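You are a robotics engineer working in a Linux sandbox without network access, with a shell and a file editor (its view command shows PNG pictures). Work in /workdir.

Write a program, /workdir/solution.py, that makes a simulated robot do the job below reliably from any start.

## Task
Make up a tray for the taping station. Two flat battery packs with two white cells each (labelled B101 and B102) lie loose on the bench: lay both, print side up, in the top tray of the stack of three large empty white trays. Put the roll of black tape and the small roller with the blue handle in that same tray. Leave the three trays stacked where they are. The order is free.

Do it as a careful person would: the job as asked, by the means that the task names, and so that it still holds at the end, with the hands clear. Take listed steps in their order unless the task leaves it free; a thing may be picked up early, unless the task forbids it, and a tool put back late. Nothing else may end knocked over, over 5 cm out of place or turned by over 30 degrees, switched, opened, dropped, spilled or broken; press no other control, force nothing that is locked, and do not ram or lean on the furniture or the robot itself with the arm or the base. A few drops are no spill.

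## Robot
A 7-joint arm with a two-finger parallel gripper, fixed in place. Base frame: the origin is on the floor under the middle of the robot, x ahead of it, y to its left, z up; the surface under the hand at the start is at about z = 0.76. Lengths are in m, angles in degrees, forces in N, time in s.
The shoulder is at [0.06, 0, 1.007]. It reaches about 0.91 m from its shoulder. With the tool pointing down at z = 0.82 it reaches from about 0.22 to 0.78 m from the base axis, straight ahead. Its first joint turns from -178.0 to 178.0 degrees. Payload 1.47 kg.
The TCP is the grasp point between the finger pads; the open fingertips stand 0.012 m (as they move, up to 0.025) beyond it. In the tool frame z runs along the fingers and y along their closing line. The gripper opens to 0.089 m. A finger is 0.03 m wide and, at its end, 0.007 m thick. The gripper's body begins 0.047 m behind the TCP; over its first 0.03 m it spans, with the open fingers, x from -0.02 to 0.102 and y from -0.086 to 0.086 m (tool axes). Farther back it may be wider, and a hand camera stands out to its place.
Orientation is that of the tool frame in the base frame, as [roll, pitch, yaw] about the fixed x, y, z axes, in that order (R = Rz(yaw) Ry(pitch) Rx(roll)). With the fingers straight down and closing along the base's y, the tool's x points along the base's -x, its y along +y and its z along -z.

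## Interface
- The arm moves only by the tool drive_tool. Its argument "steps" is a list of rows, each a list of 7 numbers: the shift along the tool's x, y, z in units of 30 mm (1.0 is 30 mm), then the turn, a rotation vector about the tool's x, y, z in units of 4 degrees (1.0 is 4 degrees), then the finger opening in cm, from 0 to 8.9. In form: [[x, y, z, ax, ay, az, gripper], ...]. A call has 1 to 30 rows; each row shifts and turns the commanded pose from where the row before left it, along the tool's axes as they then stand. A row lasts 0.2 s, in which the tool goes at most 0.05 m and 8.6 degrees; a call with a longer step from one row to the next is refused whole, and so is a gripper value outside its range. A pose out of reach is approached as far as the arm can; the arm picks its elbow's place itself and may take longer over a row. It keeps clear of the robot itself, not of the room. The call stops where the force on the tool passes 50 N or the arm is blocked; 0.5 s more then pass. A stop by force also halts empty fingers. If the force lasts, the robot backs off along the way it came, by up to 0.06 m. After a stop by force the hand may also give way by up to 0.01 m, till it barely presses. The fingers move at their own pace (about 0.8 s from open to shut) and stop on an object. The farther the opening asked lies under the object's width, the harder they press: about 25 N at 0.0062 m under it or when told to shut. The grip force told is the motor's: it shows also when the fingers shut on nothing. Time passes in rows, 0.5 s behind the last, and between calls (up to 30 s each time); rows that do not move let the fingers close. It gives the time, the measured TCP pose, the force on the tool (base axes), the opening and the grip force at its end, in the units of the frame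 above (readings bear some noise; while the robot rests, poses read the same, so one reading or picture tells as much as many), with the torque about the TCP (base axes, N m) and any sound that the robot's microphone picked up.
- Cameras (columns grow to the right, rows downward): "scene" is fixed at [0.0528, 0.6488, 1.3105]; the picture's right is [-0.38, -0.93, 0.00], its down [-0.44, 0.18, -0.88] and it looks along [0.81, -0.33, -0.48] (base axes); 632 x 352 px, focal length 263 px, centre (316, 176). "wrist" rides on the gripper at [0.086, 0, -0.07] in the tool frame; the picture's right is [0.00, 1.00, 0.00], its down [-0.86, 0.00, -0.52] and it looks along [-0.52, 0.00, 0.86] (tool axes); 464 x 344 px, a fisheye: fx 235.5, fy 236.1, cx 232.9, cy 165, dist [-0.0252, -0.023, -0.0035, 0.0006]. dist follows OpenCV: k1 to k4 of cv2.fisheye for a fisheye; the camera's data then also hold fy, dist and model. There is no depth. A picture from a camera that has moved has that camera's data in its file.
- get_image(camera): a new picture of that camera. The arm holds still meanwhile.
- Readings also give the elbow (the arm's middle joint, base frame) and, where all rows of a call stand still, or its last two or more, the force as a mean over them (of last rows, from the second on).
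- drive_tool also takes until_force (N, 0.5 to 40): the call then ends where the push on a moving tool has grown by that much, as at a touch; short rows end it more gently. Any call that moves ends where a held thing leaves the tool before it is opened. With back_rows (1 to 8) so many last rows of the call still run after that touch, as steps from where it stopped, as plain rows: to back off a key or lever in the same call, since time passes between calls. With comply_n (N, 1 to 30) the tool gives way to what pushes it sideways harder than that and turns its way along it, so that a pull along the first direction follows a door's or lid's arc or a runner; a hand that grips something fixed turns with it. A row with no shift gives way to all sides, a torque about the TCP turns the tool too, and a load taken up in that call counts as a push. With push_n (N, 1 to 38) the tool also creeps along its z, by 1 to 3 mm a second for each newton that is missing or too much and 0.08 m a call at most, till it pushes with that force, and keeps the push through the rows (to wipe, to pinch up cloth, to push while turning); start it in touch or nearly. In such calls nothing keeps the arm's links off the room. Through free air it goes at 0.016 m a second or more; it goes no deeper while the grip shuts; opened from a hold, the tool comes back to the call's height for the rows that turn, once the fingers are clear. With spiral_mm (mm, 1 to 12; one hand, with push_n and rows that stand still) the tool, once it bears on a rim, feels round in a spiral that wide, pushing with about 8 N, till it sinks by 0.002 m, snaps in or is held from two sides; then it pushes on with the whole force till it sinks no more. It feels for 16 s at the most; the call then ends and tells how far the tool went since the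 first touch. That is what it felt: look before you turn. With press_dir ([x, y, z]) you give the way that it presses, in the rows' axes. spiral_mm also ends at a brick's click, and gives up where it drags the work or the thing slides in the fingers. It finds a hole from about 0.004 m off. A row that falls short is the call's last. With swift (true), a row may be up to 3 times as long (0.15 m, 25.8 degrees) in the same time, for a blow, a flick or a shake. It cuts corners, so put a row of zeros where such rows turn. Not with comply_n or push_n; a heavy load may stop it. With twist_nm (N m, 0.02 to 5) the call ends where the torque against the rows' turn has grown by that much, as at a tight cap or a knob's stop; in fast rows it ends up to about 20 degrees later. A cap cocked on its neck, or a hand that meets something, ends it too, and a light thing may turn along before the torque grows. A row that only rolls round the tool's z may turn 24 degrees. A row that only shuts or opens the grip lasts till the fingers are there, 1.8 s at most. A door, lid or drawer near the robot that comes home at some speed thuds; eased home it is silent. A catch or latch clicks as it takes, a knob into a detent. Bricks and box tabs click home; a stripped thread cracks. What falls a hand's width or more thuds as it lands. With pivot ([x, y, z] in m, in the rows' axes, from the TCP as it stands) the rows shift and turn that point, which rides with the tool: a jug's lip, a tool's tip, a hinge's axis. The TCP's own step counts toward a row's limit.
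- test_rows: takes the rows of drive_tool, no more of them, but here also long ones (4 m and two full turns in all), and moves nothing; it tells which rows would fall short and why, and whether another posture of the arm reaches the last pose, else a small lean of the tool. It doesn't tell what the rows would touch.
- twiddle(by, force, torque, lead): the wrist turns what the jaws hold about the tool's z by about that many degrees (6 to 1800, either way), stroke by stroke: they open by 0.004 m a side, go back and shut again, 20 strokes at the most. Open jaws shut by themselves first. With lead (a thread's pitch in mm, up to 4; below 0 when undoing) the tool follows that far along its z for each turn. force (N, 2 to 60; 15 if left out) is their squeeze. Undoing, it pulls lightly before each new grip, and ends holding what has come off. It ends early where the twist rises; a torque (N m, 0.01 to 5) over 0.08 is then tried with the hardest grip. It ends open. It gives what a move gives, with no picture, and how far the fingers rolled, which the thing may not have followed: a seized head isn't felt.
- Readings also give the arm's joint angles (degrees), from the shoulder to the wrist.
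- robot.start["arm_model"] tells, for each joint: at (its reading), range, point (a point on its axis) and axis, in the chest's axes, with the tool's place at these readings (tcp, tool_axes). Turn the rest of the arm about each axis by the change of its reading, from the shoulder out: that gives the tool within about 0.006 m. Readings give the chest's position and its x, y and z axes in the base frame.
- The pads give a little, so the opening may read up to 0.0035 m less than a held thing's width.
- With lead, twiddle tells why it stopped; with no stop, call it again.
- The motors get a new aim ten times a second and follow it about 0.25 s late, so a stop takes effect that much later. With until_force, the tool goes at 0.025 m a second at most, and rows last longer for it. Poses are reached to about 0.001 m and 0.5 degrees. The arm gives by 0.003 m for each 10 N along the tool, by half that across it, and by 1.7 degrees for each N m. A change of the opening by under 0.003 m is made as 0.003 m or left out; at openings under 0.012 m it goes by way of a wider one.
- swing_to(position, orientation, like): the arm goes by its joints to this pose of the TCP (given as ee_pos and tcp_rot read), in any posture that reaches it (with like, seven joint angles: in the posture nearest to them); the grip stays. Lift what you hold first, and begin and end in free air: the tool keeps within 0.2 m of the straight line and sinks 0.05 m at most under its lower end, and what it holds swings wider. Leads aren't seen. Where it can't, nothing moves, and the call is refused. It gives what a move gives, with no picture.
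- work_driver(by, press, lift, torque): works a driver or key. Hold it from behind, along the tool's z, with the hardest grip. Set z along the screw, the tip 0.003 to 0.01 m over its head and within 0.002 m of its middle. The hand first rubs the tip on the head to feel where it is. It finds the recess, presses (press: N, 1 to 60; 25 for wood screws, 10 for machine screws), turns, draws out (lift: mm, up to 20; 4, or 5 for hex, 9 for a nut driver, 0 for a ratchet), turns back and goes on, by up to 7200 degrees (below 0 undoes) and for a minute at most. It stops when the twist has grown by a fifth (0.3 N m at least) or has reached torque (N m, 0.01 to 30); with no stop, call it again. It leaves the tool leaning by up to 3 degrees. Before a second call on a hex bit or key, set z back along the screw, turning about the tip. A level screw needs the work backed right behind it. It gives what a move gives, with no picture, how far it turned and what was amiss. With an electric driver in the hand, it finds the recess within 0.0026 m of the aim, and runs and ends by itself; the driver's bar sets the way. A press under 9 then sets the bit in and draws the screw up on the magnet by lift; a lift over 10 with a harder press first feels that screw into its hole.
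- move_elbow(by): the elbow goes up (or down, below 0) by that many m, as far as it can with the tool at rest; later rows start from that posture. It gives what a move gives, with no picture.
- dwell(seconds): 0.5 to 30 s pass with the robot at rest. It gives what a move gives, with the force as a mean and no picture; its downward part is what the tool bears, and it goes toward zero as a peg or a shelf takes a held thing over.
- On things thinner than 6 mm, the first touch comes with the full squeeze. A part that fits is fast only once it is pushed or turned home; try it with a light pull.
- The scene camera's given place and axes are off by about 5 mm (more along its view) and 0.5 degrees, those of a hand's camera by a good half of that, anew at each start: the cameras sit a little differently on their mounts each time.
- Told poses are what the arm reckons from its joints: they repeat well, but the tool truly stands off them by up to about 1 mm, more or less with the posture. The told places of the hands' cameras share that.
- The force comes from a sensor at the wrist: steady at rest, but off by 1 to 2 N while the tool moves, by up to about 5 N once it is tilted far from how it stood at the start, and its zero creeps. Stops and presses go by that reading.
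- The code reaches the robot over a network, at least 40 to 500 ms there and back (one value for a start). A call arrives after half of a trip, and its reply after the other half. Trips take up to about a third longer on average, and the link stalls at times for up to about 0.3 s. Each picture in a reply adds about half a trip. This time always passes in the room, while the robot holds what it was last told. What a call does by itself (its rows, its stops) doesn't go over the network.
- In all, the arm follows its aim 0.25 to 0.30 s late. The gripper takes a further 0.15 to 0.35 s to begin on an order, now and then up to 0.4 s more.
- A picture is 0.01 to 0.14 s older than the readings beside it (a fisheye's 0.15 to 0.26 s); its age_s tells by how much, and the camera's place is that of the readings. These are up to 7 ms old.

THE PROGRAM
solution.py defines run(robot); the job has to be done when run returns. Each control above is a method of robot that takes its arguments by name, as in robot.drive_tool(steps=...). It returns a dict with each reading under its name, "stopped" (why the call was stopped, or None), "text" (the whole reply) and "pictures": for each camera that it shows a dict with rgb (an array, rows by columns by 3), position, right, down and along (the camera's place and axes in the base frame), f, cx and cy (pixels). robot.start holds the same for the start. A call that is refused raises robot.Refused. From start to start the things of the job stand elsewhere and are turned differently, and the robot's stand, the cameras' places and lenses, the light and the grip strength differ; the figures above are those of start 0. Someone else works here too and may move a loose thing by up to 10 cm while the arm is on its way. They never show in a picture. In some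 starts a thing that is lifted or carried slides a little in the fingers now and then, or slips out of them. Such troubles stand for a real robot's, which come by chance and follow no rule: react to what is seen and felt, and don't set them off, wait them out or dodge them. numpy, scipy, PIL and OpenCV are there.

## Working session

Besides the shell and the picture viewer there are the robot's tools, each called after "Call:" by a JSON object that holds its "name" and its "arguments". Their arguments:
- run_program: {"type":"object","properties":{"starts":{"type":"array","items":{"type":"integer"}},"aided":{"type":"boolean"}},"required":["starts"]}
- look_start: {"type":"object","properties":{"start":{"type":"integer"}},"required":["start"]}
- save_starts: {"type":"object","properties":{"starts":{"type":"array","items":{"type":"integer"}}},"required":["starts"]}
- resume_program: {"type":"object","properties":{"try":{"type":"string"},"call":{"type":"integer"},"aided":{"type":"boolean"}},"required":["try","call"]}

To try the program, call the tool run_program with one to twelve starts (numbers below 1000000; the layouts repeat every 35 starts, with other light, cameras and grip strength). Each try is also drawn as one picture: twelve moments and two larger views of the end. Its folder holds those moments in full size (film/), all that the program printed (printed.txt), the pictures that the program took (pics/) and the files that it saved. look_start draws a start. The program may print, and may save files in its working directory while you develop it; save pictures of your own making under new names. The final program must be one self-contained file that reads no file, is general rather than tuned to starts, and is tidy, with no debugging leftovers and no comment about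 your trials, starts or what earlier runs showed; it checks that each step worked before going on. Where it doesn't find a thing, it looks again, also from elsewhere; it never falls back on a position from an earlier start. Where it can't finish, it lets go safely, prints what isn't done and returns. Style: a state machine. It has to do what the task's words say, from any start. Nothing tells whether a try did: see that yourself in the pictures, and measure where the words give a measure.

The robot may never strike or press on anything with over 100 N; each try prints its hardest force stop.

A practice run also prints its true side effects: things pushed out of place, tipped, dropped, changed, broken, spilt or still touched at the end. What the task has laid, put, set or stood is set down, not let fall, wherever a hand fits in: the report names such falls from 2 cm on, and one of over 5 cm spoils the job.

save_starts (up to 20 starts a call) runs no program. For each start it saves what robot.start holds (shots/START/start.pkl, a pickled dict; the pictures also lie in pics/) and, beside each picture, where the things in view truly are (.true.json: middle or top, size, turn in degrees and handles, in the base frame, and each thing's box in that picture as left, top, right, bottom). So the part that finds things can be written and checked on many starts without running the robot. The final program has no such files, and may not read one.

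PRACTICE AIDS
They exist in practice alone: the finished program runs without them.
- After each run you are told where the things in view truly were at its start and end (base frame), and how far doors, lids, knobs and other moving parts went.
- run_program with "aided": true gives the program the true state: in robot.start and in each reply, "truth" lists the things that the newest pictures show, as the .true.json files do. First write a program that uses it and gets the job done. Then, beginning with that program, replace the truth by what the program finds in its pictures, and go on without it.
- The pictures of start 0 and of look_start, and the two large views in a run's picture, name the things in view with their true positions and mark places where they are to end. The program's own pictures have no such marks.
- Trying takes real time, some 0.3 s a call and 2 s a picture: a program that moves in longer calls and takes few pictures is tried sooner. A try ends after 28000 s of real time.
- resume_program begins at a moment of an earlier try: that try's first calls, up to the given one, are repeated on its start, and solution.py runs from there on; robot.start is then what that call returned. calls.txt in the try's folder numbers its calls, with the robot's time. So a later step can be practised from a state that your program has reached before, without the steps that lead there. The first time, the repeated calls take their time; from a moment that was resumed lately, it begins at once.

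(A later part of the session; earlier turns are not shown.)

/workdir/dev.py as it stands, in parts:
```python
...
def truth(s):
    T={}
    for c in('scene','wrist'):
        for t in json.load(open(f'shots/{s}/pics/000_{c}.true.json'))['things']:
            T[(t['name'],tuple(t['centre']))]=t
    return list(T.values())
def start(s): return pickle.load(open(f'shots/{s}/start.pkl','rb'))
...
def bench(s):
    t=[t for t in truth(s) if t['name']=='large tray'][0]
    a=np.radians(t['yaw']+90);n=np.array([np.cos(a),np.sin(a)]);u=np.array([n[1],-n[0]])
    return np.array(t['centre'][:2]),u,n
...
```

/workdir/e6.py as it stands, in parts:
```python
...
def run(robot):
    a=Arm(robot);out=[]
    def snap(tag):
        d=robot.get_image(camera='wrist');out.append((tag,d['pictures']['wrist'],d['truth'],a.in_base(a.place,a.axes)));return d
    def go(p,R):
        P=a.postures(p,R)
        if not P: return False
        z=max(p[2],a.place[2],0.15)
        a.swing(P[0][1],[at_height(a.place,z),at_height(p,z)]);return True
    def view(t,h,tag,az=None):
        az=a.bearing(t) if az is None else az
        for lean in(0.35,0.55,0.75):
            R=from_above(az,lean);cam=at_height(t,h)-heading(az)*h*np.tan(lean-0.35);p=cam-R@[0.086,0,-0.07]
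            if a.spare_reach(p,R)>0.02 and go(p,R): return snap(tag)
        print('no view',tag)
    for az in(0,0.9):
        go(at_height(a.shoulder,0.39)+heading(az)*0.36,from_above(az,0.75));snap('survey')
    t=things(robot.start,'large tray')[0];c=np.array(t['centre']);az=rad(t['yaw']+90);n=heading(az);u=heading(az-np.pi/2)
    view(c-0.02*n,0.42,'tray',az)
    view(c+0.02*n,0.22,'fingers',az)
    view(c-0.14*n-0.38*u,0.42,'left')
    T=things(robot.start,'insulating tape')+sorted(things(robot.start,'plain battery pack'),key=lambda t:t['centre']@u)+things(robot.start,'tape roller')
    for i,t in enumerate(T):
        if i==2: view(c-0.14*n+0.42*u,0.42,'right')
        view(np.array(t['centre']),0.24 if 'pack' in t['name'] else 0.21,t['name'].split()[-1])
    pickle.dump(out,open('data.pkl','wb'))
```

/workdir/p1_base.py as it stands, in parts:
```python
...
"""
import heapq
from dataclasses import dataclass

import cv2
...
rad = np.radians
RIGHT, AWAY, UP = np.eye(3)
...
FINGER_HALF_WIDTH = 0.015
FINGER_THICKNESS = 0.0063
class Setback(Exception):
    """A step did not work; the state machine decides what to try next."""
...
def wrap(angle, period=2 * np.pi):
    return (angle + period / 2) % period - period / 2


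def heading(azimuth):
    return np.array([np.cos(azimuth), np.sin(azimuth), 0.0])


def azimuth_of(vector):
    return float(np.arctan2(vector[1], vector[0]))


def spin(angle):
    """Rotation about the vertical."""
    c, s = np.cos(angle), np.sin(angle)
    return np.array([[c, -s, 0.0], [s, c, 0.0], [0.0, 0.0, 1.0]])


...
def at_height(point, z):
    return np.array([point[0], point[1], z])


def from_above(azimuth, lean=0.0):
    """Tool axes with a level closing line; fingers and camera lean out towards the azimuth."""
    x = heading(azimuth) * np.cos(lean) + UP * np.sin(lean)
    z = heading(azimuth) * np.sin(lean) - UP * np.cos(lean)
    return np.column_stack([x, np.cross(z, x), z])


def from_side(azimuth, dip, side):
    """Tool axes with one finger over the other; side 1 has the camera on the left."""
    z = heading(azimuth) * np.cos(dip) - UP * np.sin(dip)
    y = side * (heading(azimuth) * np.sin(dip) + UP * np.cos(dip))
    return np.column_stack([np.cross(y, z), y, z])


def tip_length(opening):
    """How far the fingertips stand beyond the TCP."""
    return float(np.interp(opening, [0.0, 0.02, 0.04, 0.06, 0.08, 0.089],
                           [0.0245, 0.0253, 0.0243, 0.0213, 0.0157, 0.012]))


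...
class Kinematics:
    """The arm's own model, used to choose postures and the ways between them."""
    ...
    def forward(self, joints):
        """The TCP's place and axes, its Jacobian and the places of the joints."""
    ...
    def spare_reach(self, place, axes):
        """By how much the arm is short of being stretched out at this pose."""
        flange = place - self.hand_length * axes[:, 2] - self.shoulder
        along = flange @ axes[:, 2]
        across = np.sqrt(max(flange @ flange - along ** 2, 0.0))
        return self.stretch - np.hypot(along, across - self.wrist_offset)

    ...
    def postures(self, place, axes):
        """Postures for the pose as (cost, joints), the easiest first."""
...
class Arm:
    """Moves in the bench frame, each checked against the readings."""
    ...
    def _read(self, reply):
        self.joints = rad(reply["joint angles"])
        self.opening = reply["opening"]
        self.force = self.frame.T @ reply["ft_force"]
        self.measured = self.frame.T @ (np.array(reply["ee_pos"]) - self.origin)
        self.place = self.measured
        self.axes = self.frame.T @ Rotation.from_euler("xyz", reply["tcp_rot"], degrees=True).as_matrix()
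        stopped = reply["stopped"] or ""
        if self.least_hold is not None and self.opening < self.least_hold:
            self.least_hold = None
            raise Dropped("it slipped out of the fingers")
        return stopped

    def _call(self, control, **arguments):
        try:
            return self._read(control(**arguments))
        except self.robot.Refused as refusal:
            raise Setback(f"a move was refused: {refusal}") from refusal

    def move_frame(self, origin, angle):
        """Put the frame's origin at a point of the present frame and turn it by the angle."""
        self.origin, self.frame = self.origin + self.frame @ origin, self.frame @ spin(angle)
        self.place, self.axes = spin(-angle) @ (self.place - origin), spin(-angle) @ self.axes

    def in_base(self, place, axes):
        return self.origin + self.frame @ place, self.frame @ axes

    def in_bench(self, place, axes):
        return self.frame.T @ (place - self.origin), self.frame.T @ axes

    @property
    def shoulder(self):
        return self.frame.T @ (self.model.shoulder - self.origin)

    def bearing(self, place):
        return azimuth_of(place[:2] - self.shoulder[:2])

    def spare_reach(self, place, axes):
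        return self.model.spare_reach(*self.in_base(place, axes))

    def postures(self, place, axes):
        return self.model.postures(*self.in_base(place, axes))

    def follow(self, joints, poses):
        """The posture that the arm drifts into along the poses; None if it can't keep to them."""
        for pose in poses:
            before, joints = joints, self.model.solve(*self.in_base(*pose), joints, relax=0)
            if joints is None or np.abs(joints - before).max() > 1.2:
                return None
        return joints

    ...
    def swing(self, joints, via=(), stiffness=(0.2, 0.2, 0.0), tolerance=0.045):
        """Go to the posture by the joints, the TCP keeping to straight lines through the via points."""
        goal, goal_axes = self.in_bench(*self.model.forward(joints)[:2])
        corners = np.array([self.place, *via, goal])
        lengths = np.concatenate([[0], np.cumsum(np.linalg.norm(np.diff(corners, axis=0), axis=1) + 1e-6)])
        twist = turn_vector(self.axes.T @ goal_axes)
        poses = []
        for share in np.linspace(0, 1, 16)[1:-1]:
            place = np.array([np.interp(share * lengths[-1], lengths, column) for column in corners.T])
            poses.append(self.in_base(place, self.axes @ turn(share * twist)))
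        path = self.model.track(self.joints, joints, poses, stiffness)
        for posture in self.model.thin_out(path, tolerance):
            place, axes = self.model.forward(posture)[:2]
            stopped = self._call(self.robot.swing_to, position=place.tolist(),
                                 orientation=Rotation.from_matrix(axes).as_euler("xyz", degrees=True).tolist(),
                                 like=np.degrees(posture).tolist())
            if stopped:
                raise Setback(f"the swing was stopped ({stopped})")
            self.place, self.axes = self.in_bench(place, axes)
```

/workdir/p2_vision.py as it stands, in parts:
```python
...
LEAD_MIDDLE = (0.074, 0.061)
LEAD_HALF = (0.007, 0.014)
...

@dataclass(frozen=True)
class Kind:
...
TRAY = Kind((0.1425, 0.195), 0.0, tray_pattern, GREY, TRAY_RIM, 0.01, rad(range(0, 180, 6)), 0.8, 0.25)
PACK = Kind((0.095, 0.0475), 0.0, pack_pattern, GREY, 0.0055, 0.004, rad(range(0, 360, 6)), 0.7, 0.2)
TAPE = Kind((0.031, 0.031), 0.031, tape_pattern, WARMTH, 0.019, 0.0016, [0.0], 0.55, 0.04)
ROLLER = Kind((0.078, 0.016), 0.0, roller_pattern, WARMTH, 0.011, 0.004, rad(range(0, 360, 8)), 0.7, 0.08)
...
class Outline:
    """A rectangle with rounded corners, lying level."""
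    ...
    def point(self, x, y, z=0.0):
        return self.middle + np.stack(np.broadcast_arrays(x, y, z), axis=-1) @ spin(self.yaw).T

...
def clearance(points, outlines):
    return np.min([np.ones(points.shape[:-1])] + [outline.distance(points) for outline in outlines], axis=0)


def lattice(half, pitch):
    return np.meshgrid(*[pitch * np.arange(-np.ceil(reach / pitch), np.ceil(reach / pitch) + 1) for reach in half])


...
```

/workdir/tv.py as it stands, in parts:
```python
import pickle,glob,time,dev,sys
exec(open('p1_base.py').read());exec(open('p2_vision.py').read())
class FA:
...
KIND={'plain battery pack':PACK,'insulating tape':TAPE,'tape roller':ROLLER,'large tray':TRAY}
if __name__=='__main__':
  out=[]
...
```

```bash
cd /workdir && cat e5.py; echo ------; cat e4.py | head -70; echo -----; cat runs/012_start4/printed.txt | tail -5; cat runs/012_start25/calls.txt | tail -4 | cut -c1-300; python3 -c "
import dev
for s in (4,25,0,1): print(dev.start(s)['joint angles'],dev.start(s)['ee_pos'])
print(dev.start(4)['arm_model']['range'])"
```

```text
def things(d,name): return [x for x in d['truth'] if x['name']==name]
def run(robot):
    a=Arm(robot)
    def probe(R,tag):
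        a.swing(a.postures(np.array([0.50,0.44,0.12]),R)[0][1])
        out=[]
        for g in (0.0,0.03,0.07):
            a.set_grip(g)
            a.shift(-UP*0.13,step=0.005,touch=2);out.append(round(a.measured[2]*1000,1))
            a.shift(UP*0.035)
        print(tag,*out)
        a.shift(UP*0.05)
    for dip in(27,33,40,50,60,75,90): probe(from_side(rad(80),rad(dip),1),f'dip {dip}')
    for lean in(-20,45,58): probe(from_above(rad(80),rad(lean)),f'lean {lean}')
------
def run(robot):
    a=Arm(robot);a.showq=False
    tray=np.array(things(robot.start,'large tray')[0]['centre']);edge=tray[0]-0.27
    last=[np.array([.55,.3,.76])]
    def pk(cam='scene'):
        d=a.look(cam);T=things(d,'plain battery pack')
        t=min(T,key=lambda t:np.linalg.norm(t['centre']-a.p));print('   PACK',t['centre'],t['yaw'],t['tilt'],[x['now'] for x in things(d,'lead of pack b one zero two')]);return np.array(t['centre'])
    a.swing([0.5,0.3,0.95],down_tool(0,0.3))
    c=pk();R=down_tool(0)
    a.go([c[0]+0.0475+0.025,c[1],0.80],R,grip=0.05,hold=3)
    a.go(a.p-UP*.04,until_force=2,v=0.002,tag='bench')
    a.go([edge+0.065+0.015,c[1],a.p[2]+0.0005],R,v=0.006,tag='push')
    a.go(a.p+[0.005,0,0.1],R);c=pk('wrist')
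    R=flat_tool(0,0,1)
    a.go(grip=0.03,hold=3)
    a.swing([edge-0.08,c[1],0.9],R,q=np.radians([79,49,3,121,-99,91,80.]))
    print({k:v for k,v in robot.test_rows(steps=a.rows([(np.array([edge-0.08,c[1],0.763]),R)],0.03)).items() if k!='truth'})
    d=a.go([edge-0.08,c[1],0.763],R,tag='down');pk('wrist')
    if d['ee_pos'][2]>0.77: print(d['text'].split('\n')[-2:]);return
    a.go([edge-0.015,c[1],0.763],R,until_force=2,v=0.003,tag='in');pk()
    a.go(a.p-[0.002,0,0],R)
    a.go(grip=0,hold=3,tag='grip');pk();pk('wrist')
    a.go(a.p+UP*0.02,R,v=0.01,hold=3,tag='lift');pk('wrist')
    a.go(a.p+[0.03,0,0.08],R,v=0.02,tag='lift')
    R=flat_tool(0,0.7,1)
    a.go(a.p+[0.06,0,0.06],R,v=0.02,w=5,tag='tilt');pk()
    a.go([tray[0]+0.07,tray[1],0.92],R,v=0.02,w=5,tag='carry');pk();pk('wrist')
    a.swing([tray[0]+0.07,tray[1],0.92],R,q=np.radians([0,40,0,100,0,-10,-90.]))
    a.go(a.p-UP*0.09,R,until_force=1.5,v=0.003,tag='down');pk();pk('wrist')
    a.go(grip=0.03,hold=3,tag='open');pk()
    a.go([a.p[0]-0.008,a.p[1],0.826],R,v=0.004,tag='lower');pk()
    for i in range(4):
        a.go(a.p+[-0.008,0,0.001],R,v=0.003,tag='out');pk()
    a.go(a.p+[-0.02,0,0.1],R);pk('wrist')
-----
                         orientation=Rotation.from_matrix(axes).as_euler("xyz", degrees=True).tolist(),
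                         like=np.degrees(posture).tolist())
  File "solution.py", line 246, in _call
    raise Setback(f"a move was refused: {refusal}") from refusal
<run_path>.Setback: a move was refused: it found no way there; nothing moved
17 19.4 s swing_to
18 19.4 s get_image
19 20.8 s swing_to
20 23.1 s swing_to
[-53.4, -18.2, 17.6, 136.4, 6.2, 61.1, 140.5] [0.3701, -0.2123, 0.9562]
[94.5, -40.9, -63.5, 123.3, -36.5, 80.2, -134.8] [0.4524, 0.0976, 1.0]
[79.3, -46.6, -52.3, 122.3, -35.1, 90.5, -142.7] [0.4249, 0.0221, 1.0514]
[20.7, 2.0, 9.3, 113.4, -0.4, 64.6, -149.7] [0.4775, 0.2402, 0.9744]
[[-175.0, 175.0], [-116.0, 118.0], [-175.0, 175.0], [-3.0, 181.0], [-175.0, 175.0], [-95.0, 178.0], [-175.0, 175.0]]
```

```bash
cd /workdir && cat > fake.py <<'E'
import dev,numpy as np
exec(open('p1_base.py').read())
class Fake:
    class Refused(Exception): pass
    def __init__(s,st):
        s.start=dev.start(st);s.K=Kinematics(s.start);s.q=rad(s.start['joint angles']);s.start['truth']=dev.truth(st);s.verbose=True
    def rep(s):
        p,R,_,_=s.K.forward(s.q);return {'joint angles':np.degrees(s.q),'opening':0.089,'ft_force':[0,0,0],'ee_pos':p,'tcp_rot':Rotation.from_matrix(R).as_euler('xyz',degrees=True),'stopped':None}
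    def swing_to(s,position,orientation,like):
        q=rad(like);P=np.array([s.K.forward(x)[0] for x in np.linspace(s.q,q,20)])
        d=np.linalg.norm(P-np.linspace(P[0],P[-1],20),axis=1).max()
        if s.verbose: print('swing',np.round(position,3),np.round(like),'dev %.3f sink %.3f'%(d,min(P[0,2],P[-1,2])-P[:,2].min()))
        s.q=q;return s.rep()
    def get_image(s,camera):
        print('pic');return {'pictures':{'wrist':None},'truth':None}
if __name__=='__main__':
    exec(open('e6.py').read().replace("pickle.dump(out,open('data.pkl','wb'))",""))
    for st in(4,25): print(st);run(Fake(st))
E
python3 fake.py | awk '/^25/{f=1} NR<6||f'; cat runs/012_start4/calls.txt; cut -c1-40 runs/012_start25/calls.txt | tr '\n' ';'
```

```text
4
swing [ 0.382 -0.16   1.15 ] [-25. -45.  -3. 135.   3.  60.  53.] dev 0.013 sink 0.000
swing [ 0.42 -0.    1.15] [  0. -55.  -0. 148.   0.  44.  -0.] dev 0.010 sink 0.000
pic
swing [0.284 0.282 1.15 ] [ 52. -55.  -0. 148.   0.  44.  -0.] dev 0.036 sink 0.000
25
swing [0.431 0.032 1.15 ] [ 11. -50.  -5. 144.  -3.  46. -18.] dev 0.027 sink 0.000
swing [ 0.42 -0.    1.15] [  0. -55.   0. 148.   0.  44.  -0.] dev 0.001 sink 0.000
pic
swing [0.284 0.282 1.15 ] [ 52. -55.   0. 148.   0.  44.  -0.] dev 0.036 sink 0.000
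pic
swing [0.438 0.105 1.105] [ 18. -35.  -0. 133.  -6.  59.  19.] dev 0.020 sink 0.000
swing [0.438 0.105 1.085] [ 17. -32.   1. 133.  -6.  60.  21.] dev 0.000 sink 0.000
pic
swing [0.478 0.105 0.885] [ 13. -10.   1. 150. -13.  21.  26.] dev 0.019 sink 0.000
pic
swing [0.469 0.127 1.085] [ 23. -30.  -4. 136.  -7.  48.  16.] dev 0.015 sink 0.000
swing [0.344 0.437 1.085] [ 57.  -7.   0. 112.  -0.  55.  -0.] dev 0.033 sink 0.000
pic
swing [0.407 0.305 1.041] [ 44. -20.  -3. 133.  -0.  44.  -0.] dev 0.007 sink 0.000
swing [0.407 0.305 0.875] [ 41.  -3.  -0. 146.   0.  18.  -0.] dev 0.010 sink 0.000
pic
swing [0.372 0.497 0.905] [ 58.  14.  -0. 117.  -0.  29.  -0.] dev 0.012 sink 0.000
pic
swing [0.371 0.486 1.085] [ 50.  -3.   8. 113.   1.  39.   0.] dev 0.007 sink 0.000
swing [0.356 0.169 1.085] [ 20. -37.   9. 133.   2.  72.   0.] dev 0.033 sink 0.000
swing [ 0.341 -0.148  1.085] [-28. -43.   1. 138.  -1.  72.   0.] dev 0.041 sink 0.000
swing [ 0.335 -0.275  1.085] [-45. -34.   0. 135.  -0.  59.  -0.] dev 0.007 sink 0.000
pic
swing [ 0.351 -0.431  1.04 ] [-54. -11.  -2. 126.  -0.  37.  -0.] dev 0.009 sink 0.000
swing [ 0.351 -0.431  0.905] [-56.   3.  -0. 132.  -0.  25.  -0.] dev 0.005 sink 0.000
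pic
swing [ 0.413 -0.268  0.875] [-37.  -7.  -0. 149.   0.  18.  -0.] dev 0.010 sink 0.000
pic
1 3.1 s swing_to;2 4.3 s swing_to;3 4.3 s get_image;4 6.2 s swing_to;5 6.3 s get_image;6 7.9 s swing_to;7 8.8 s swing_to;8 8.9 s get_image;9 10.5 s swing_to;10 10.6 s get_image;11 12.1 s swing_to;12 13.6 s swing_to;13 13.7 s get_image;14 15.7 s swing_to;15 17.8 s swing_to;16 17.9 s get_image;17 19.4 s swing_to;18 19.4 s get_image;19 20.8 s swing_to;20 23.1 s swing_to;cat: runs/012_start4/calls.txt: No such file or directory
```

```bash
cd /workdir && python3 -c "
import dev,numpy as np
for s in range(35):
    d=dev.start(s);c,u,n=dev.bench(s);p=np.array(d['pictures']['scene']['position']);print(s,p,np.round([(p[:2]-c)@u,(p[:2]-c)@n+0.265],2),d['chest position'][2],end=' | ')"; cat > e7.py <<'E'
def run(robot):
    a=Arm(robot)
    def sw(q,like=True):
        p,R=a.model.forward(rad(q))[:2]
        try:
            d=robot.swing_to(position=p.tolist(),orientation=Rotation.from_matrix(R).as_euler('xyz',degrees=True).tolist(),**({'like':list(map(float,q))} if like else {}));print('ok',np.round(p,2),np.round(d['joint angles']),d['stopped'])
        except robot.Refused as e: print('REF',np.round(p,2),q,like,str(e)[:30])
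    q0=np.degrees(a.joints);q=np.array([-25,-45,-3,135,3,60,53.])
    sw(q)
    for t in(.25,.5,.75,1): sw(q0+t*(q-q0))
    sw([20,-37,9,133,2,72,0]);sw([-28,-43,1,138,-1,72,0]);sw([-28,-43,1,138,-1,72,0],False)
E
cat p1_base.py e7.py > solution.py
```

```text
0 [0.0528 0.6488 1.3105] [-0.74 -0.35] 1.0071 | 1 [0.0534 0.4995 1.3112] [-0.59 -0.45] 1.0068 | 2 [ 0.2221 -0.4989  1.3097] [ 0.45 -0.23] 1.0071 | 3 [0.2223 0.4986 1.31  ] [-0.54 -0.23] 1.007 | 4 [0.4022 0.6482 1.3101] [-0.74  0.  ] 1.007 | 5 [ 0.0516 -0.4981  1.3098] [ 0.45 -0.35] 1.007 | 6 [ 0.051  -0.4977  1.3097] [ 0.45 -0.4 ] 1.007 | 7 [0.0528 0.6492 1.4701] [-0.74 -0.4 ] 1.0069 | 8 [ 0.0526 -0.6496  1.3099] [ 0.55 -0.4 ] 1.0072 | 9 [0.2209 0.649  1.4691] [-0.45  0.17] 1.0072 | 10 [0.0533 0.6494 1.3113] [-0.74 -0.4 ] 1.0071 | 11 [0.0524 0.6478 1.311 ] [-0.79 -0.35] 1.0069 | 12 [0.0528 0.4997 1.47  ] [-0.54 -0.35] 1.0071 | 13 [ 0.0531 -0.4999  1.3106] [ 0.45 -0.35] 1.0071 | 14 [0.22   0.4984 1.4691] [-0.34  0.01] 1.0071 | 15 [0.2222 0.4986 1.3098] [-0.64 -0.23] 1.007 | 16 [0.0512 0.4974 1.3101] [-0.59 -0.35] 1.007 | 17 [ 0.2223 -0.4989  1.3098] [ 0.45 -0.23] 1.007 | 18 [ 0.2191 -0.647   1.3106] [ 0.47 -0.7 ] 1.0069 | 19 [0.0515 0.6472 1.4706] [-0.79 -0.4 ] 1.0069 | 20 [0.2197 0.6473 1.3099] [-0.79 -0.23] 1.0069 | 21 [ 0.0514 -0.6476  1.31  ] [ 0.5 -0.4] 1.007 | 22 [ 0.0519 -0.6477  1.3104] [ 0.6  -0.45] 1.007 | 23 [0.05   0.6469 1.3105] [-0.74 -0.45] 1.007 | 24 [0.0505 0.6476 1.4698] [-0.74 -0.4 ] 1.007 | 25 [0.0523 0.6495 1.4696] [-0.54 -0.2 ] 1.0071 | 26 [0.2197 0.6489 1.4689] [-0.74 -0.23] 1.007 | 27 [0.0525 0.4994 1.3099] [-0.59 -0.4 ] 1.007 | 28 [0.0526 0.4988 1.3101] [-0.54 -0.4 ] 1.0071 | 29 [0.3991 0.6484 1.4692] [-0.22  0.44] 1.0071 | 30 [0.0522 0.4997 1.4695] [-0.54 -0.4 ] 1.0072 | 31 [0.2212 0.4978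 1.3098] [-0.59 -0.28] 1.0071 | 32 [ 0.3995 -0.6487  1.309 ] [ 0.55 -0.05] 1.0071 | 33 [ 0.4006 -0.6466  1.3113] [ 0.75 -0.52] 1.0071 | 34 [ 0.2195 -0.6491  1.4688] [ 0.55 -0.28] 1.0071 | 
```

Call:
{"name": "run_program", "arguments": {"starts": [4], "aided": true}}

```text
start 4: the program ran to its end; ended at 9 s after 8 calls; force stops 0; side effects: none; picture: runs/013_start4/film.png
truly, at the start (base frame, m): plain battery pack middle [0.478, 0.371, 0.763], turned -167.0 degrees; large tray middle [0.665, -0.095, 0.794], turned -90.0 degrees; plain battery pack middle [0.563, -0.599, 0.763], turned 178.0 degrees; insulating tape middle [0.536, 0.127, 0.769], turned -69.0 degrees; tape roller middle [0.628, -0.338, 0.769], turned -89.0 degrees; large battery tray middle [0.665, -0.095, 0.781], turned -90.0 degrees; large battery tray middle [0.665, -0.095, 0.768], turned -90.0 degrees; tape strip middle [0.682, -0.272, 0.761], turned -89.0 degrees; tape strip middle [0.7, -0.271, 0.761], turned -89.0 degrees; tape strip middle [0.684, -0.342, 0.761], turned -89.0 degrees; tape strip middle [0.718, -0.271, 0.761], turned -89.0 degrees; tape strip middle [0.702, -0.342, 0.761], turned -89.0 degrees; tape strip middle [0.736, -0.27, 0.761], turned -89.0 degrees; tape strip middle [0.72, -0.341, 0.761], turned -89.0 degrees; tape strip middle [0.754, -0.27, 0.761], turned -89.0 degrees; tape strip middle [0.738, -0.341, 0.761], turned -89.0 degrees
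truly, at the end (base frame, m): plain battery pack middle [0.478, 0.371, 0.763], turned -167.0 degrees; large tray middle [0.665, -0.095, 0.794], turned -90.0 degrees; plain battery pack middle [0.563, -0.599, 0.763], turned 178.0 degrees; insulating tape middle [0.536, 0.127, 0.769], turned -69.0 degrees; tape roller middle [0.628, -0.338, 0.769], turned -89.0 degrees; large battery tray middle [0.665, -0.095, 0.781], turned -90.0 degrees
truly, parts that move: lead of pack b one zero two turns from 0 (shut) to 90 (open) degrees: -0.9 at the start, -0.9 to -0.9 on the way, -0.9 at the end
REF [ 0.38 -0.16  1.15] [-25. -45.  -3. 135.   3.  60.  53.] True it found no way there; nothing
ok [ 0.38 -0.21  1.01] [-46. -25.  12. 136.   5.  61. 119.] None
ok [ 0.39 -0.19  1.06] [-40. -32.   8. 136.   5.  60.  96.] None
ok [ 0.39 -0.18  1.11] [-33. -38.   2. 135.   4.  60.  74.] None
REF [ 0.38 -0.16  1.15] [-25. -45.  -3. 135.   3.  60.  53.] True it found no way there; nothing
ok [0.36 0.17 1.09] [ 20. -37.   9. 133.   2.  72.  -0.] None
REF [ 0.34 -0.15  1.08] [-28, -43, 1, 138, -1, 72, 0] True it found no way there; nothing
ok [ 0.34 -0.15  1.08] [ -5. -45. -14. 138. -14.  74.  13.] None
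```

```bash
cd /workdir && cat > p3_push.py <<'E'


# ---------------------------------------------------------------- planning

SPARE_REACH = 0.015
LEANS = rad([0, 15, 30, 45, 55])
OVERHANG = 0.029
EDGE_OPENING = 0.03
RAKE_OPENING = 0.06
LANDING_GAP = 0.012


def standing(foot, azimuth, lean, opening):
    """The pose from above in which the fingertips' lowest edge is at the foot."""
    axes = from_above(azimuth, lean)
    return foot - axes @ [-FINGER_HALF_WIDTH, 0.0, tip_length(opening)], axes


def astride(point, azimuth, lean, width):
    """The pose from above in which the pads hold a low thing at this point of the surface."""
    heel = FINGER_HALF_WIDTH * (1 - lean / rad(45))
    return standing(point - heel * heading(azimuth) + 0.002 * UP, azimuth, lean, width)


def raised(pose, by):
    return pose[0] + by * UP, pose[1]


def finger_marks(point, azimuth, opening):
    """Points that outline both fingers, seen from above."""
    return np.array([point + x * heading(azimuth) + side * (opening / 2 + y) * heading(azimuth + np.pi / 2)
                     for x, y in [(-0.015, 0.007), (0.0, 0.014), (0.015, 0.007)] for side in (1, -1)])


def edge_pose(arm, point, azimuth):
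    """The level pose with the fingertips at a point of the bench's edge, the camera outward."""
    axes = from_side(azimuth, 0.0, 1 if point[0] < arm.shoulder[0] else -1)
    return at_height(point, PACK.height / 2) - tip_length(EDGE_OPENING) * axes[:, 2], axes


def as_point(number):
    return np.stack([number.real, number.imag, np.zeros(np.shape(number))], axis=-1)


class PushPlanner:
    """Finds strokes that bring a pack over the edge, lead first. Places and turns are complex numbers."""

    GYRATION = 0.075
    SQUARE = rad(8)
    FAR_LEAN = rad(45)
    PITCH = 0.005
    BEAM = 200

    def __init__(self, arm, obstacles, aside):
        self.arm = arm
        self.shoulder = complex(*arm.shoulder[:2])
        u, v = lattice((1.2, 0.5), self.PITCH)
        self.corner = complex(u[0, 0], v[0, 0])
        self.room_map = clearance(as_point(u + 1j * v), obstacles)
        self.upright_reach, self.leaning_reach = self._reach(0.0), self._reach(self.FAR_LEAN)
        self.aside = aside
        long, short = PACK.half
        contacts = [(x - 1j * short, 1j) for x in (-0.074, -0.04, 0.0, 0.04, 0.074)]
        contacts += [(x + 1j * short, -1j) for x in (-0.074, -0.04, 0.0, 0.04)]
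        contacts += [(side * long + 1j * y, -side) for side in (1, -1) for y in (-0.027, 0.0, 0.027)]
        contact, self.normal = np.array(contacts).T[..., None]
        rate = (contact.conj() * self.normal).imag / self.GYRATION ** 2
        travel = 0.015 * np.arange(11) / np.abs(self.normal + 1j * rate * contact)
        self.turns = np.exp(1j * rate * travel)
        self.shifts = self.normal * travel * np.exp(0.5j * rate * travel) * np.sinc(rate * travel / (2 * np.pi))
        self.fingers = self.shifts + self.turns * (contact - FINGER_THICKNESS * self.normal)
        self.fingers[:, :1] -= LANDING_GAP * self.normal
        border = Outline(np.zeros(3), 0.0, PACK.half).border() @ [1, 1j, 0]
        self.border = np.append(border, complex(*np.add(LEAD_MIDDLE, LEAD_HALF)))

    def _reach(self, lean):
        under = at_height(self.arm.shoulder, 0.0)
        return max(radius for radius in np.arange(0.4, 1.0, 0.01)
                   if self.arm.spare_reach(*standing(under + radius * RIGHT, 0.0, lean, 0.0)) > SPARE_REACH)

    def _room(self, places):
        cell = (places - self.corner) / self.PITCH + 0.5 + 0.5j
        rows, columns = self.room_map.shape
        return self.room_map[np.clip(cell.imag.astype(int), 0, rows - 1), np.clip(cell.real.astype(int), 0, columns - 1)]

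    def _pack_room(self, places, turns):
        return self._room(places[..., None] + turns[..., None] * self.border).min(axis=-1)

    def _off_lane(self, places):
        """How far the places are from where the level hand fits beside the robot's stand."""
        aside = np.abs(places.real - self.arm.base[0])
        return np.maximum(self.aside - aside, np.abs(places.real - self.shoulder.real) - 0.56)

    def _lined_up(self, places, turns, slack=0.0):
        """Whether one straight pull with two fingers brings the pack over the edge from there."""
        landing = places + 1j * (PACK.half[1] + LANDING_GAP)
        good = (np.abs(np.angle(-turns)) < self.SQUARE) & (self._off_lane(places) < slack)
        good &= places.imag > PACK.half[1] - OVERHANG
        for i in np.flatnonzero(good):
            lane = np.linspace(places[i], places[i].real + 0.02j, 5)
            good[i] = (self._pack_room(lane, np.full(5, turns[i])).min() > 0.015 - slack
                       and self._room(landing[i] + np.array([0.045, -0.045]) + [[0], [0.03j]]).min() > 0.012 - slack
                       and self._rake_lean(landing[i], slack) is not None)
        return good

    def _rake_lean(self, landing, slack):
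        for lean in LEANS[:-1]:
            pose = standing(as_point(landing), np.pi / 2, lean, RAKE_OPENING)
            if self.arm.spare_reach(*pose) > 2 * SPARE_REACH - slack:
                return lean
        return None

    def can_take(self, pack, edge):
        overhang = edge - pack.point(0.0, PACK.half[1])[1]
        return (overhang > OVERHANG - 0.007 and abs(wrap(pack.yaw - np.pi)) < 1.3 * self.SQUARE
                and self._off_lane(complex(*pack.middle[:2])) < 0.02)

    def next_stroke(self, pack, edge):
        """The opening and the poses of the next stroke, from the landing on."""
        place, facing = np.array([complex(*pack.middle[:2])]), np.exp([1j * pack.yaw])
        if self._lined_up(place, facing, slack=0.01)[0]:
            landing = place[0] + 1j * (PACK.half[1] + LANDING_GAP)
            lean = self._rake_lean(landing, 0.01)
            end = landing.real + 1j * (edge - OVERHANG + 2 * PACK.half[1] + 0.0045 * np.tan(lean))
            return RAKE_OPENING, [standing(as_point(foot), np.pi / 2, lean, RAKE_OPENING) for foot in (landing, end)]
        for margin in (0.015, 0.003):
            stroke = self._search(place, facing, margin)
            if stroke is not None:
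                return 0.0, self._poses(place[0], facing[0], *stroke)
        raise Setback("no way to push the pack to the edge")

    def _poses(self, place, facing, contact, length):
        feet = as_point(place + facing * self.fingers[contact, :length + 1])
        bearing = self.arm.bearing(feet.mean(axis=0))
        if np.abs(feet @ [1, 1j, 0] - self.shoulder).max() > self.upright_reach:
            return [standing(foot, bearing, self.FAR_LEAN, 0.0) for foot in feet]
        along = np.unwrap(np.angle(1j * facing * self.normal[contact] * self.turns[contact, :length + 1]))
        along += wrap(along.mean() - bearing, np.pi) + bearing - along.mean()
        return [standing(foot - FINGER_HALF_WIDTH * heading(azimuth), azimuth, 0.0, 0.0)
                for foot, azimuth in zip(feet, along)]

    def _search(self, places, turns, margin):
        """Beam search over strokes; gives the contact and the length of the best plan's first one."""
        costs, firsts = np.zeros(1), None
        for _ in range(9):
            start, facing = places[:, None, None], turns[:, None, None]
            places, turns = start + facing * self.shifts, facing * self.turns
            fingers = start + facing * self.fingers
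            across = 1j * FINGER_HALF_WIDTH * turns * self.normal
            room, radius = self._pack_room(places, turns), np.abs(fingers - self.shoulder)
            good = room > np.minimum(margin, room[..., :1] - self.PITCH / 2)
            good &= places.imag > np.minimum(0.045, start.imag - 0.001)
            good &= np.minimum(self._room(fingers + across), self._room(fingers - across)) > margin + 0.008
            good &= (radius < self.leaning_reach) & (fingers[..., :1].imag > 0.008)
            good = np.logical_and.accumulate(good, axis=-1)
            good[..., 0] = False
            parent, contact, length = np.nonzero(good)
            leaning = np.maximum.accumulate(radius, axis=-1)[good] > self.upright_reach
            places, turns = places[good], turns[good]
            costs = costs[parent] + 0.03 * length + 0.3 * leaning + 10 * np.maximum(0.03 - room[good], 0)
            firsts = np.column_stack([contact, length]) if firsts is None else firsts[parent]
            askew = np.abs(np.angle(-turns))
            order = np.argsort(costs + 2 * askew + 12 * np.maximum(self._off_lane(places) + 0.015, 0)
                               + 6 * np.maximum(np.abs(places + 0.06j - self.shoulder) - self.upright_reach, 0))
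            cells = np.column_stack([places.real / 0.02, places.imag / 0.02, np.angle(-turns) / 0.15]).round()
            kept = order[np.sort(np.unique(cells[order], axis=0, return_index=True)[1])]
            places, turns, costs, firsts = places[kept], turns[kept], costs[kept], firsts[kept]
            done = self._lined_up(places, turns)
            if done.any():
                return firsts[done.argmax()]
            if not len(kept):
                break
            places, turns = places[:self.BEAM], turns[:self.BEAM]
        return None
E
python3 - <<'E'
s=open('/workdir/p1_base.py').read()
s=s.replace('''    def bearing(self, place):''','''    @property
    def base(self):
        return self.frame.T @ -self.origin

    def bearing(self, place):''')
s=s.replace('''            stopped = self._call(self.robot.swing_to, position=place.tolist(),
                                 orientation=Rotation.from_matrix(axes).as_euler("xyz", degrees=True).tolist(),
                                 like=np.degrees(posture).tolist())
''','''            pose = {"position": place.tolist(),
                    "orientation": Rotation.from_matrix(axes).as_euler("xyz", degrees=True).tolist()}
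            try:
                stopped = self._read(self.robot.swing_to(**pose, like=np.degrees(posture).tolist()))
            except self.robot.Refused:
                stopped = self._call(self.robot.swing_to, **pose)
''')
s=s.replace("import heapq\nfrom dataclasses import dataclass\n","from collections import Counter\nfrom dataclasses import dataclass\nfrom enum import Enum, auto\n")
open('/workdir/p1_base.py','w').write(s)
E
cat > tp.py <<'E'
from fake import *
import time,sys
exec(open('p2_vision.py').read());exec(open('p3_push.py').read())
def setup(st):
    f=Fake(st);f.verbose=False;a=Arm(f);c,u,n=dev.bench(st);a.move_frame(np.array([*(c-0.265*n),0]),azimuth_of(u))
    def o(t,K):
        p,R=a.in_bench(np.array(t['centre']),spin(rad(t['yaw'])));return Outline(at_height(p,0),azimuth_of(R[:,0]),K.half,K.rounding)
    T=dev.truth(st)
    return a,{K:[o(t,K) for t in T if t['name']==n] for n,K in(('plain battery pack',PACK),('insulating tape',TAPE),('tape roller',ROLLER))}
OBS=[Outline(np.array([0,.265,0]),0,TRAY.half),Outline(np.array([0,.765,0]),0,(2,.5)),Outline(np.array([-1.15,.5,0]),0,(.5,.48))]
if __name__=='__main__':
  for st in range(35):
    a,T=setup(st);P=PushPlanner(a,OBS,0.30);out=[]
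    for pack in T[PACK]:
        n=0;t0=time.time();s=''
        while n<12:
            z,w=np.array([complex(*pack.middle[:2])]),np.exp([1j*pack.yaw])
            if P._lined_up(z,w,0.01)[0]: break
            r=P._search(z,w,0.015)
            if r is None: r=P._search(z,w,0.003);s+='m'
            if r is None: s+='FAIL';break
            poses=P._poses(z[0],w[0],*r);s+='L' if poses[0][1][2,2]>-0.9 else 'u'
            if not any(a.follow(q,poses) is not None for _,q in a.postures(*raised(poses[0],0.05))): s+='!'
            z=z+w*P.shifts[r[0],r[1]];w=w*P.turns[r[0],r[1]];pack=Outline(as_point(z[0]),np.angle(w[0]),PACK.half);n+=1
        e=edge_pose(a,np.array([pack.middle[0],-0.06,0]),np.pi/2);Q=a.postures(*e)
        out.append(f"{s} u{pack.middle[0]:.2f} v{pack.middle[1]:.2f} lean{np.degrees(P._rake_lean(z[0]+0.06j,0.01) or 0):.0f} {np.degrees(Q[0][1]).round().astype(int) if Q else None} {(time.time()-t0)/max(n,1):.1f}s")
    print(st,*out,sep=' | ')
E
sed -i 's/^@dataclass(frozen=True)$/@dataclass(frozen=True, eq=False)/' p2_vision.py; python3 tp.py
```

```text
0 | uuu u-0.50 v0.13 lean0 [ 99  49 -10 121 -86  83  80] 0.1s | uLLuLLLu u0.34 v0.05 lean0 [-99  52  11 115  85  82 -76] 0.1s
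1 | uuu u-0.51 v0.10 lean0 [  85   81  -10   88   85  -79 -100] 0.0s | LL u0.32 v0.13 lean15 [-85  80  10  90 -85 -79  99] 0.0s
2 | u u-0.44 v0.07 lean0 [ 93  78 -12  99  91 -79 -94] 0.0s | Lu!L u0.41 v0.05 lean0 [-94  54  13 110  91  79 -74] 0.1s
3 | uL u-0.49 v0.05 lean0 [ 94  53 -12 112 -91  80  75] 0.0s | LLu u0.31 v0.05 lean0 [-94  76  12 109 -90 -79  85] 0.0s
4 | uuu u-0.46 v0.08 lean0 [ 98  47  -9 128 -87  83  84] 0.0s | mFAIL u0.50 v0.16 lean0 [-100   71   16   75   78   80  -54] 0.0s
5 | u u-0.47 v0.05 lean0 [ 99  51 -11 117 -86  82  77] 0.0s | uu u0.31 v0.06 lean0 [-98  46   9 131  88  84 -86] 0.0s
6 | uuu u-0.42 v0.07 lean0 [ 94  77 -12 104  91 -79 -90] 0.0s | uuu u0.29 v0.06 lean0 [-94  75  12 113 -89 -79  82] 0.0s
7 | u u-0.52 v0.05 lean0 [ 93  51 -12 117 -92  80  78] 0.0s | L u0.45 v0.09 lean30 [-95  64  15  90  85  77 -62] 0.1s
8 |  u-0.45 v0.16 lean0 [ 94  76 -12 108  90 -79 -86] 0.0s |  u0.46 v0.11 lean45 [-95  65  16  87  84  77 -61] 0.0s
9 | uu u-0.49 v0.05 lean0 [136  78 -11  99  89 -79 -93] 0.0s | mFAIL u0.51 v0.16 lean0 [-48  75  18  67  80  75 -51] 0.0s
10 | u u-0.43 v0.05 lean0 [ 94  75 -12 114  89 -79 -81] 0.0s | mFAIL u0.55 v0.09 lean0 [-93  80  18  57  77  77 -46] 0.3s
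11 |  u-0.46 v0.11 lean0 [ 98  44  -8 137 -88  84  91] 0.0s | mFAIL u0.53 v0.09 lean0 None 0.1s
12 | uuuu u-0.42 v0.06 lean0 [ 98  47 -10 126 -87  83  83] 0.1s | Luu u0.41 v0.07 lean0 [-100   54   12  110   85   82  -73] 0.0s
13 | uu!uu u-0.39 v0.13 lean0 [ 98  46  -9 132 -88  84  87] 0.1s | uLu!u u0.28 v0.08 lean0 [-98  45   9 135  88  84 -89] 0.1s
14 | uL u-0.46 v0.07 lean0 [128  77 -12 104  80 -79 -88] 0.0s | mFAIL u0.51 v0.08 lean0 [-43  78  19  63  83  72 -50] 0.0s
15 | uuu u-0.47 v0.07 lean0 [ 94  75 -12 117  89 -79 -79] 0.0s | LLuL u0.37 v0.07 lean0 [-95  60  14  98  87  78 -67] 0.1s
16 | u u-0.40 v0.09 lean0 [ 98  44  -8 138 -88  84  92] 0.0s | uLuu u0.32 v0.06 lean0 [-99  50  11 119  86  83 -79] 0.1s
17 | uu u-0.52 v0.07 lean0 [ 94  56 -13 106 -89  79  71] 0.0s | mFAIL u0.58 v0.13 lean0 [-94  78  18  62  78  77 -48] 0.2s
18 | uu u-0.52 v0.05 lean0 [142  50 -11 119 -89  82  79] 0.0s | Lu!L u0.45 v0.08 lean15 [-53  64  15  88  82  79 -61] 0.1s
19 | uuuu u-0.46 v0.08 lean0 [ 94  75 -12 117  89 -79 -78] 0.1s | mFAIL u0.46 v0.10 lean0 [-95  74  17  71  80  76 -52] 0.2s
20 | uu u-0.48 v0.15 lean0 [ 94  75 -12 113  89 -79 -82] 0.0s | mFAIL u0.50 v0.11 lean0 [-93  82  18  54  77  77 -44] 0.3s
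21 | uuuu u-0.50 v0.05 lean0 [ 94  76 -12 109  90 -79 -85] 0.1s | mFAIL u0.51 v0.07 lean0 [-93  83  18  52  76  78 -43] 0.0s
22 | LL u-0.37 v0.05 lean0 [ 87  76 -13 114  81 -79 -79] 0.0s | mLuLLL u0.27 v0.05 lean0 [-87  76  13 115 -81 -79  78] 0.1s
23 | uu u-0.41 v0.06 lean0 [ 87  76 -13 115  81 -79 -79] 0.0s | LuL u0.39 v0.06 lean15 [-89  58  15 101  94  75 -70] 0.0s
24 | uuu u-0.45 v0.15 lean0 [ 94  76 -12 108  90 -79 -86] 0.0s | Luu! u0.35 v0.05 lean0 [-93  53  12 113  91  80 -76] 0.0s
25 | uuu u-0.32 v0.05 lean0 [118  52  -9 113 -67  89  74] 0.0s | uu u0.52 v0.05 lean0 [-118   51    9  116   66   89  -75] 0.0s
26 | uu u-0.44 v0.05 lean0 [ 94  76 -12 110  90 -79 -85] 0.0s | u u0.43 v0.12 lean30 [-95  61  15  95  87  77 -65] 0.1s
27 | u u-0.43 v0.08 lean0 [ 94  75 -12 114  89 -79 -81] 0.0s | LLLLu! u0.27 v0.05 lean0 [-94  76  12 107 -90 -79  87] 0.1s
28 | uuuu u-0.38 v0.07 lean0 [ 94  75 -12 114  89 -79 -81] 0.1s | uuuu! u0.27 v0.16 lean0 [-94  75  12 117 -89 -79  78] 0.1s
29 | uu u-0.48 v0.16 lean0 [154  56 -11 106 -75  86  70] 0.0s | uuuu u0.30 v0.16 lean0 [-67  44   7 138  73  85 -90] 0.1s
30 | muuu u-0.37 v0.05 lean0 [ 94  75 -12 116  89 -79 -79] 0.0s | uuuu u0.34 v0.09 lean0 [-93  77  12 101 -91 -79  92] 0.1s
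31 | uuu u-0.48 v0.07 lean0 [ 86  78 -11  99  84 -79 -92] 0.0s | mFAIL u0.49 v0.10 lean0 [-90  71  18  76  85  73 -56] 0.3s
32 | uu u-0.47 v0.05 lean0 [ 94  77 -12 104  91 -79 -89] 0.0s | mFAIL u0.49 v0.16 lean0 [-95  69  17  79  82  77 -57] 0.0s
33 | uuuu u-0.39 v0.16 lean0 [148  52 -11 115 -81  84  75] 0.1s | uu!uu u0.49 v0.06 lean0 [-58  52  11 114  81  83 -75] 0.1s
34 | uuu u-0.49 v0.08 lean0 [ 85  79 -11  94  84 -79 -96] 0.0s | L u0.32 v0.13 lean15 [-85  81  10  88 -85 -79 100] 0.0s
```

```bash
cd /workdir && cat > t1.py <<'E'
from tp import *
a,T=setup(11);under=at_height(a.shoulder,0)
print(a.model.stretch,a.model.wrist_offset,a.model.hand_length)
for lean in(0,15,30,45,50,55,60,65):
    o=[]
    for h in(0,0.03,0.05):
        r=max(r for r in np.arange(.5,1.1,.002) if a.spare_reach(*standing(under+r*RIGHT+h*UP,0,rad(lean),0))>0.015)
        o.append(round(r,3))
    for r in np.arange(r,1.1,.004):
        P=a.postures(*standing(under+r*RIGHT,0,rad(lean),0))
        if not P: break
        q=P[0][1]
    print(lean,o,round(r-.004,3),np.degrees(q).round(),round(a.spare_reach(*standing(under+(r-.004)*RIGHT,0,rad(lean),0)),4),(a.model.forward(q)[3][4:,2]-.76).round(3))
E
python3 t1.py | sed 's/np.float64//g'
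```

```text
0.648755346112814 0.1232112828847441 0.14980043391127137Traceback (most recent call last):
  File "/workdir/t1.py", line 13, in <module>
    print(lean,o,round(r-.004,3),np.degrees(q).round(),round(a.spare_reach(*standing(under+(r-.004)*RIGHT,0,rad(lean),0)),4),(a.model.forward(q)[3][4:,2]-.76).round(3))
                                            ^
NameError: name 'q' is not defined
```

```bash
cd /workdir && cat > t1.py <<'E'
from tp import *
a,T=setup(11);under=at_height(a.shoulder,0);M=a.model
print(M.forward(np.zeros(7))[3].round(4),M.forward(np.zeros(7))[0].round(4))
for lean in(0,15,30,45,50,55,60,65):
    o=[]
    for h in(0,0.03,0.05):
        r=max(r for r in np.arange(.5,1.1,.002) if a.spare_reach(*standing(under+r*RIGHT+h*UP,0,rad(lean),0))>0.015)
        o.append(round(r,3))
    for r in np.arange(r-0.06,1.1,.004):
        P=a.postures(*standing(under+r*RIGHT,0,rad(lean),0))
        if not P: break
        q=P[0][1]
    print(lean,o,round(r-.004,3),np.degrees(q).round(),round(a.spare_reach(*standing(under+(r-.004)*RIGHT,0,rad(lean),0)),4),(a.model.forward(q)[3][4:,2]-.76).round(3))
E
python3 t1.py | sed 's/np.float64//g'
```

```text
[[ 6.0100e-02 -1.0000e-04  1.0069e+00]
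 [ 6.0100e-02 -1.0000e-04  1.0069e+00]
 [ 6.0100e-02 -1.0000e-04  1.3000e+00]
 [ 1.1270e-01 -1.0000e-04  1.2999e+00]
 [ 3.5200e-02 -1.0000e-04  1.6423e+00]
 [ 3.5200e-02 -1.0000e-04  1.6423e+00]
 [-4.0900e-02 -1.0000e-04  1.7393e+00]] [-0.0408 -0.      1.8891]
0 [(0.736), (0.74), (0.74)] 0.708 [-90.  74.   0.  30.   0.  76.  -0.] 0.0446 [0.271 0.271 0.174]
15 [(0.774), (0.778), (0.78)] 0.776 [-90.  75.   0.  32.   0.  58.  -0.] 0.0134 [0.246 0.246 0.172]
30 [(0.796), (0.802), (0.806)] 0.834 [-90.  79.   0.  32.   0.  39.  -0.] -0.0214 [0.204 0.204 0.158]
45 [(0.8), (0.81), (0.814)] 0.874 [-90.  83.   0.  32.   0.  19.  -0.] -0.0546 [0.149 0.149 0.134]
50 [(0.798), (0.808), (0.814)] 0.878 [-90.  82.   0.  39.   0.   9.  -0.] -0.0604 [0.128 0.128 0.124]
55 [(0.792), (0.804), (0.81)] 0.882 [-90.  83.   0.  41.   0.   1.  -0.] -0.0682 [0.106 0.106 0.112]
60 [(0.784), (0.798), (0.804)] 0.88 [-90.  82.   0.  46.  -0.  -8.  -0.] -0.0722 [0.083 0.083 0.1  ]
65 [(0.776), (0.788), (0.796)] 0.876 [-90.  83.   0.  48.  -0. -17.   0.] -0.0762 [0.059 0.059 0.087]
```

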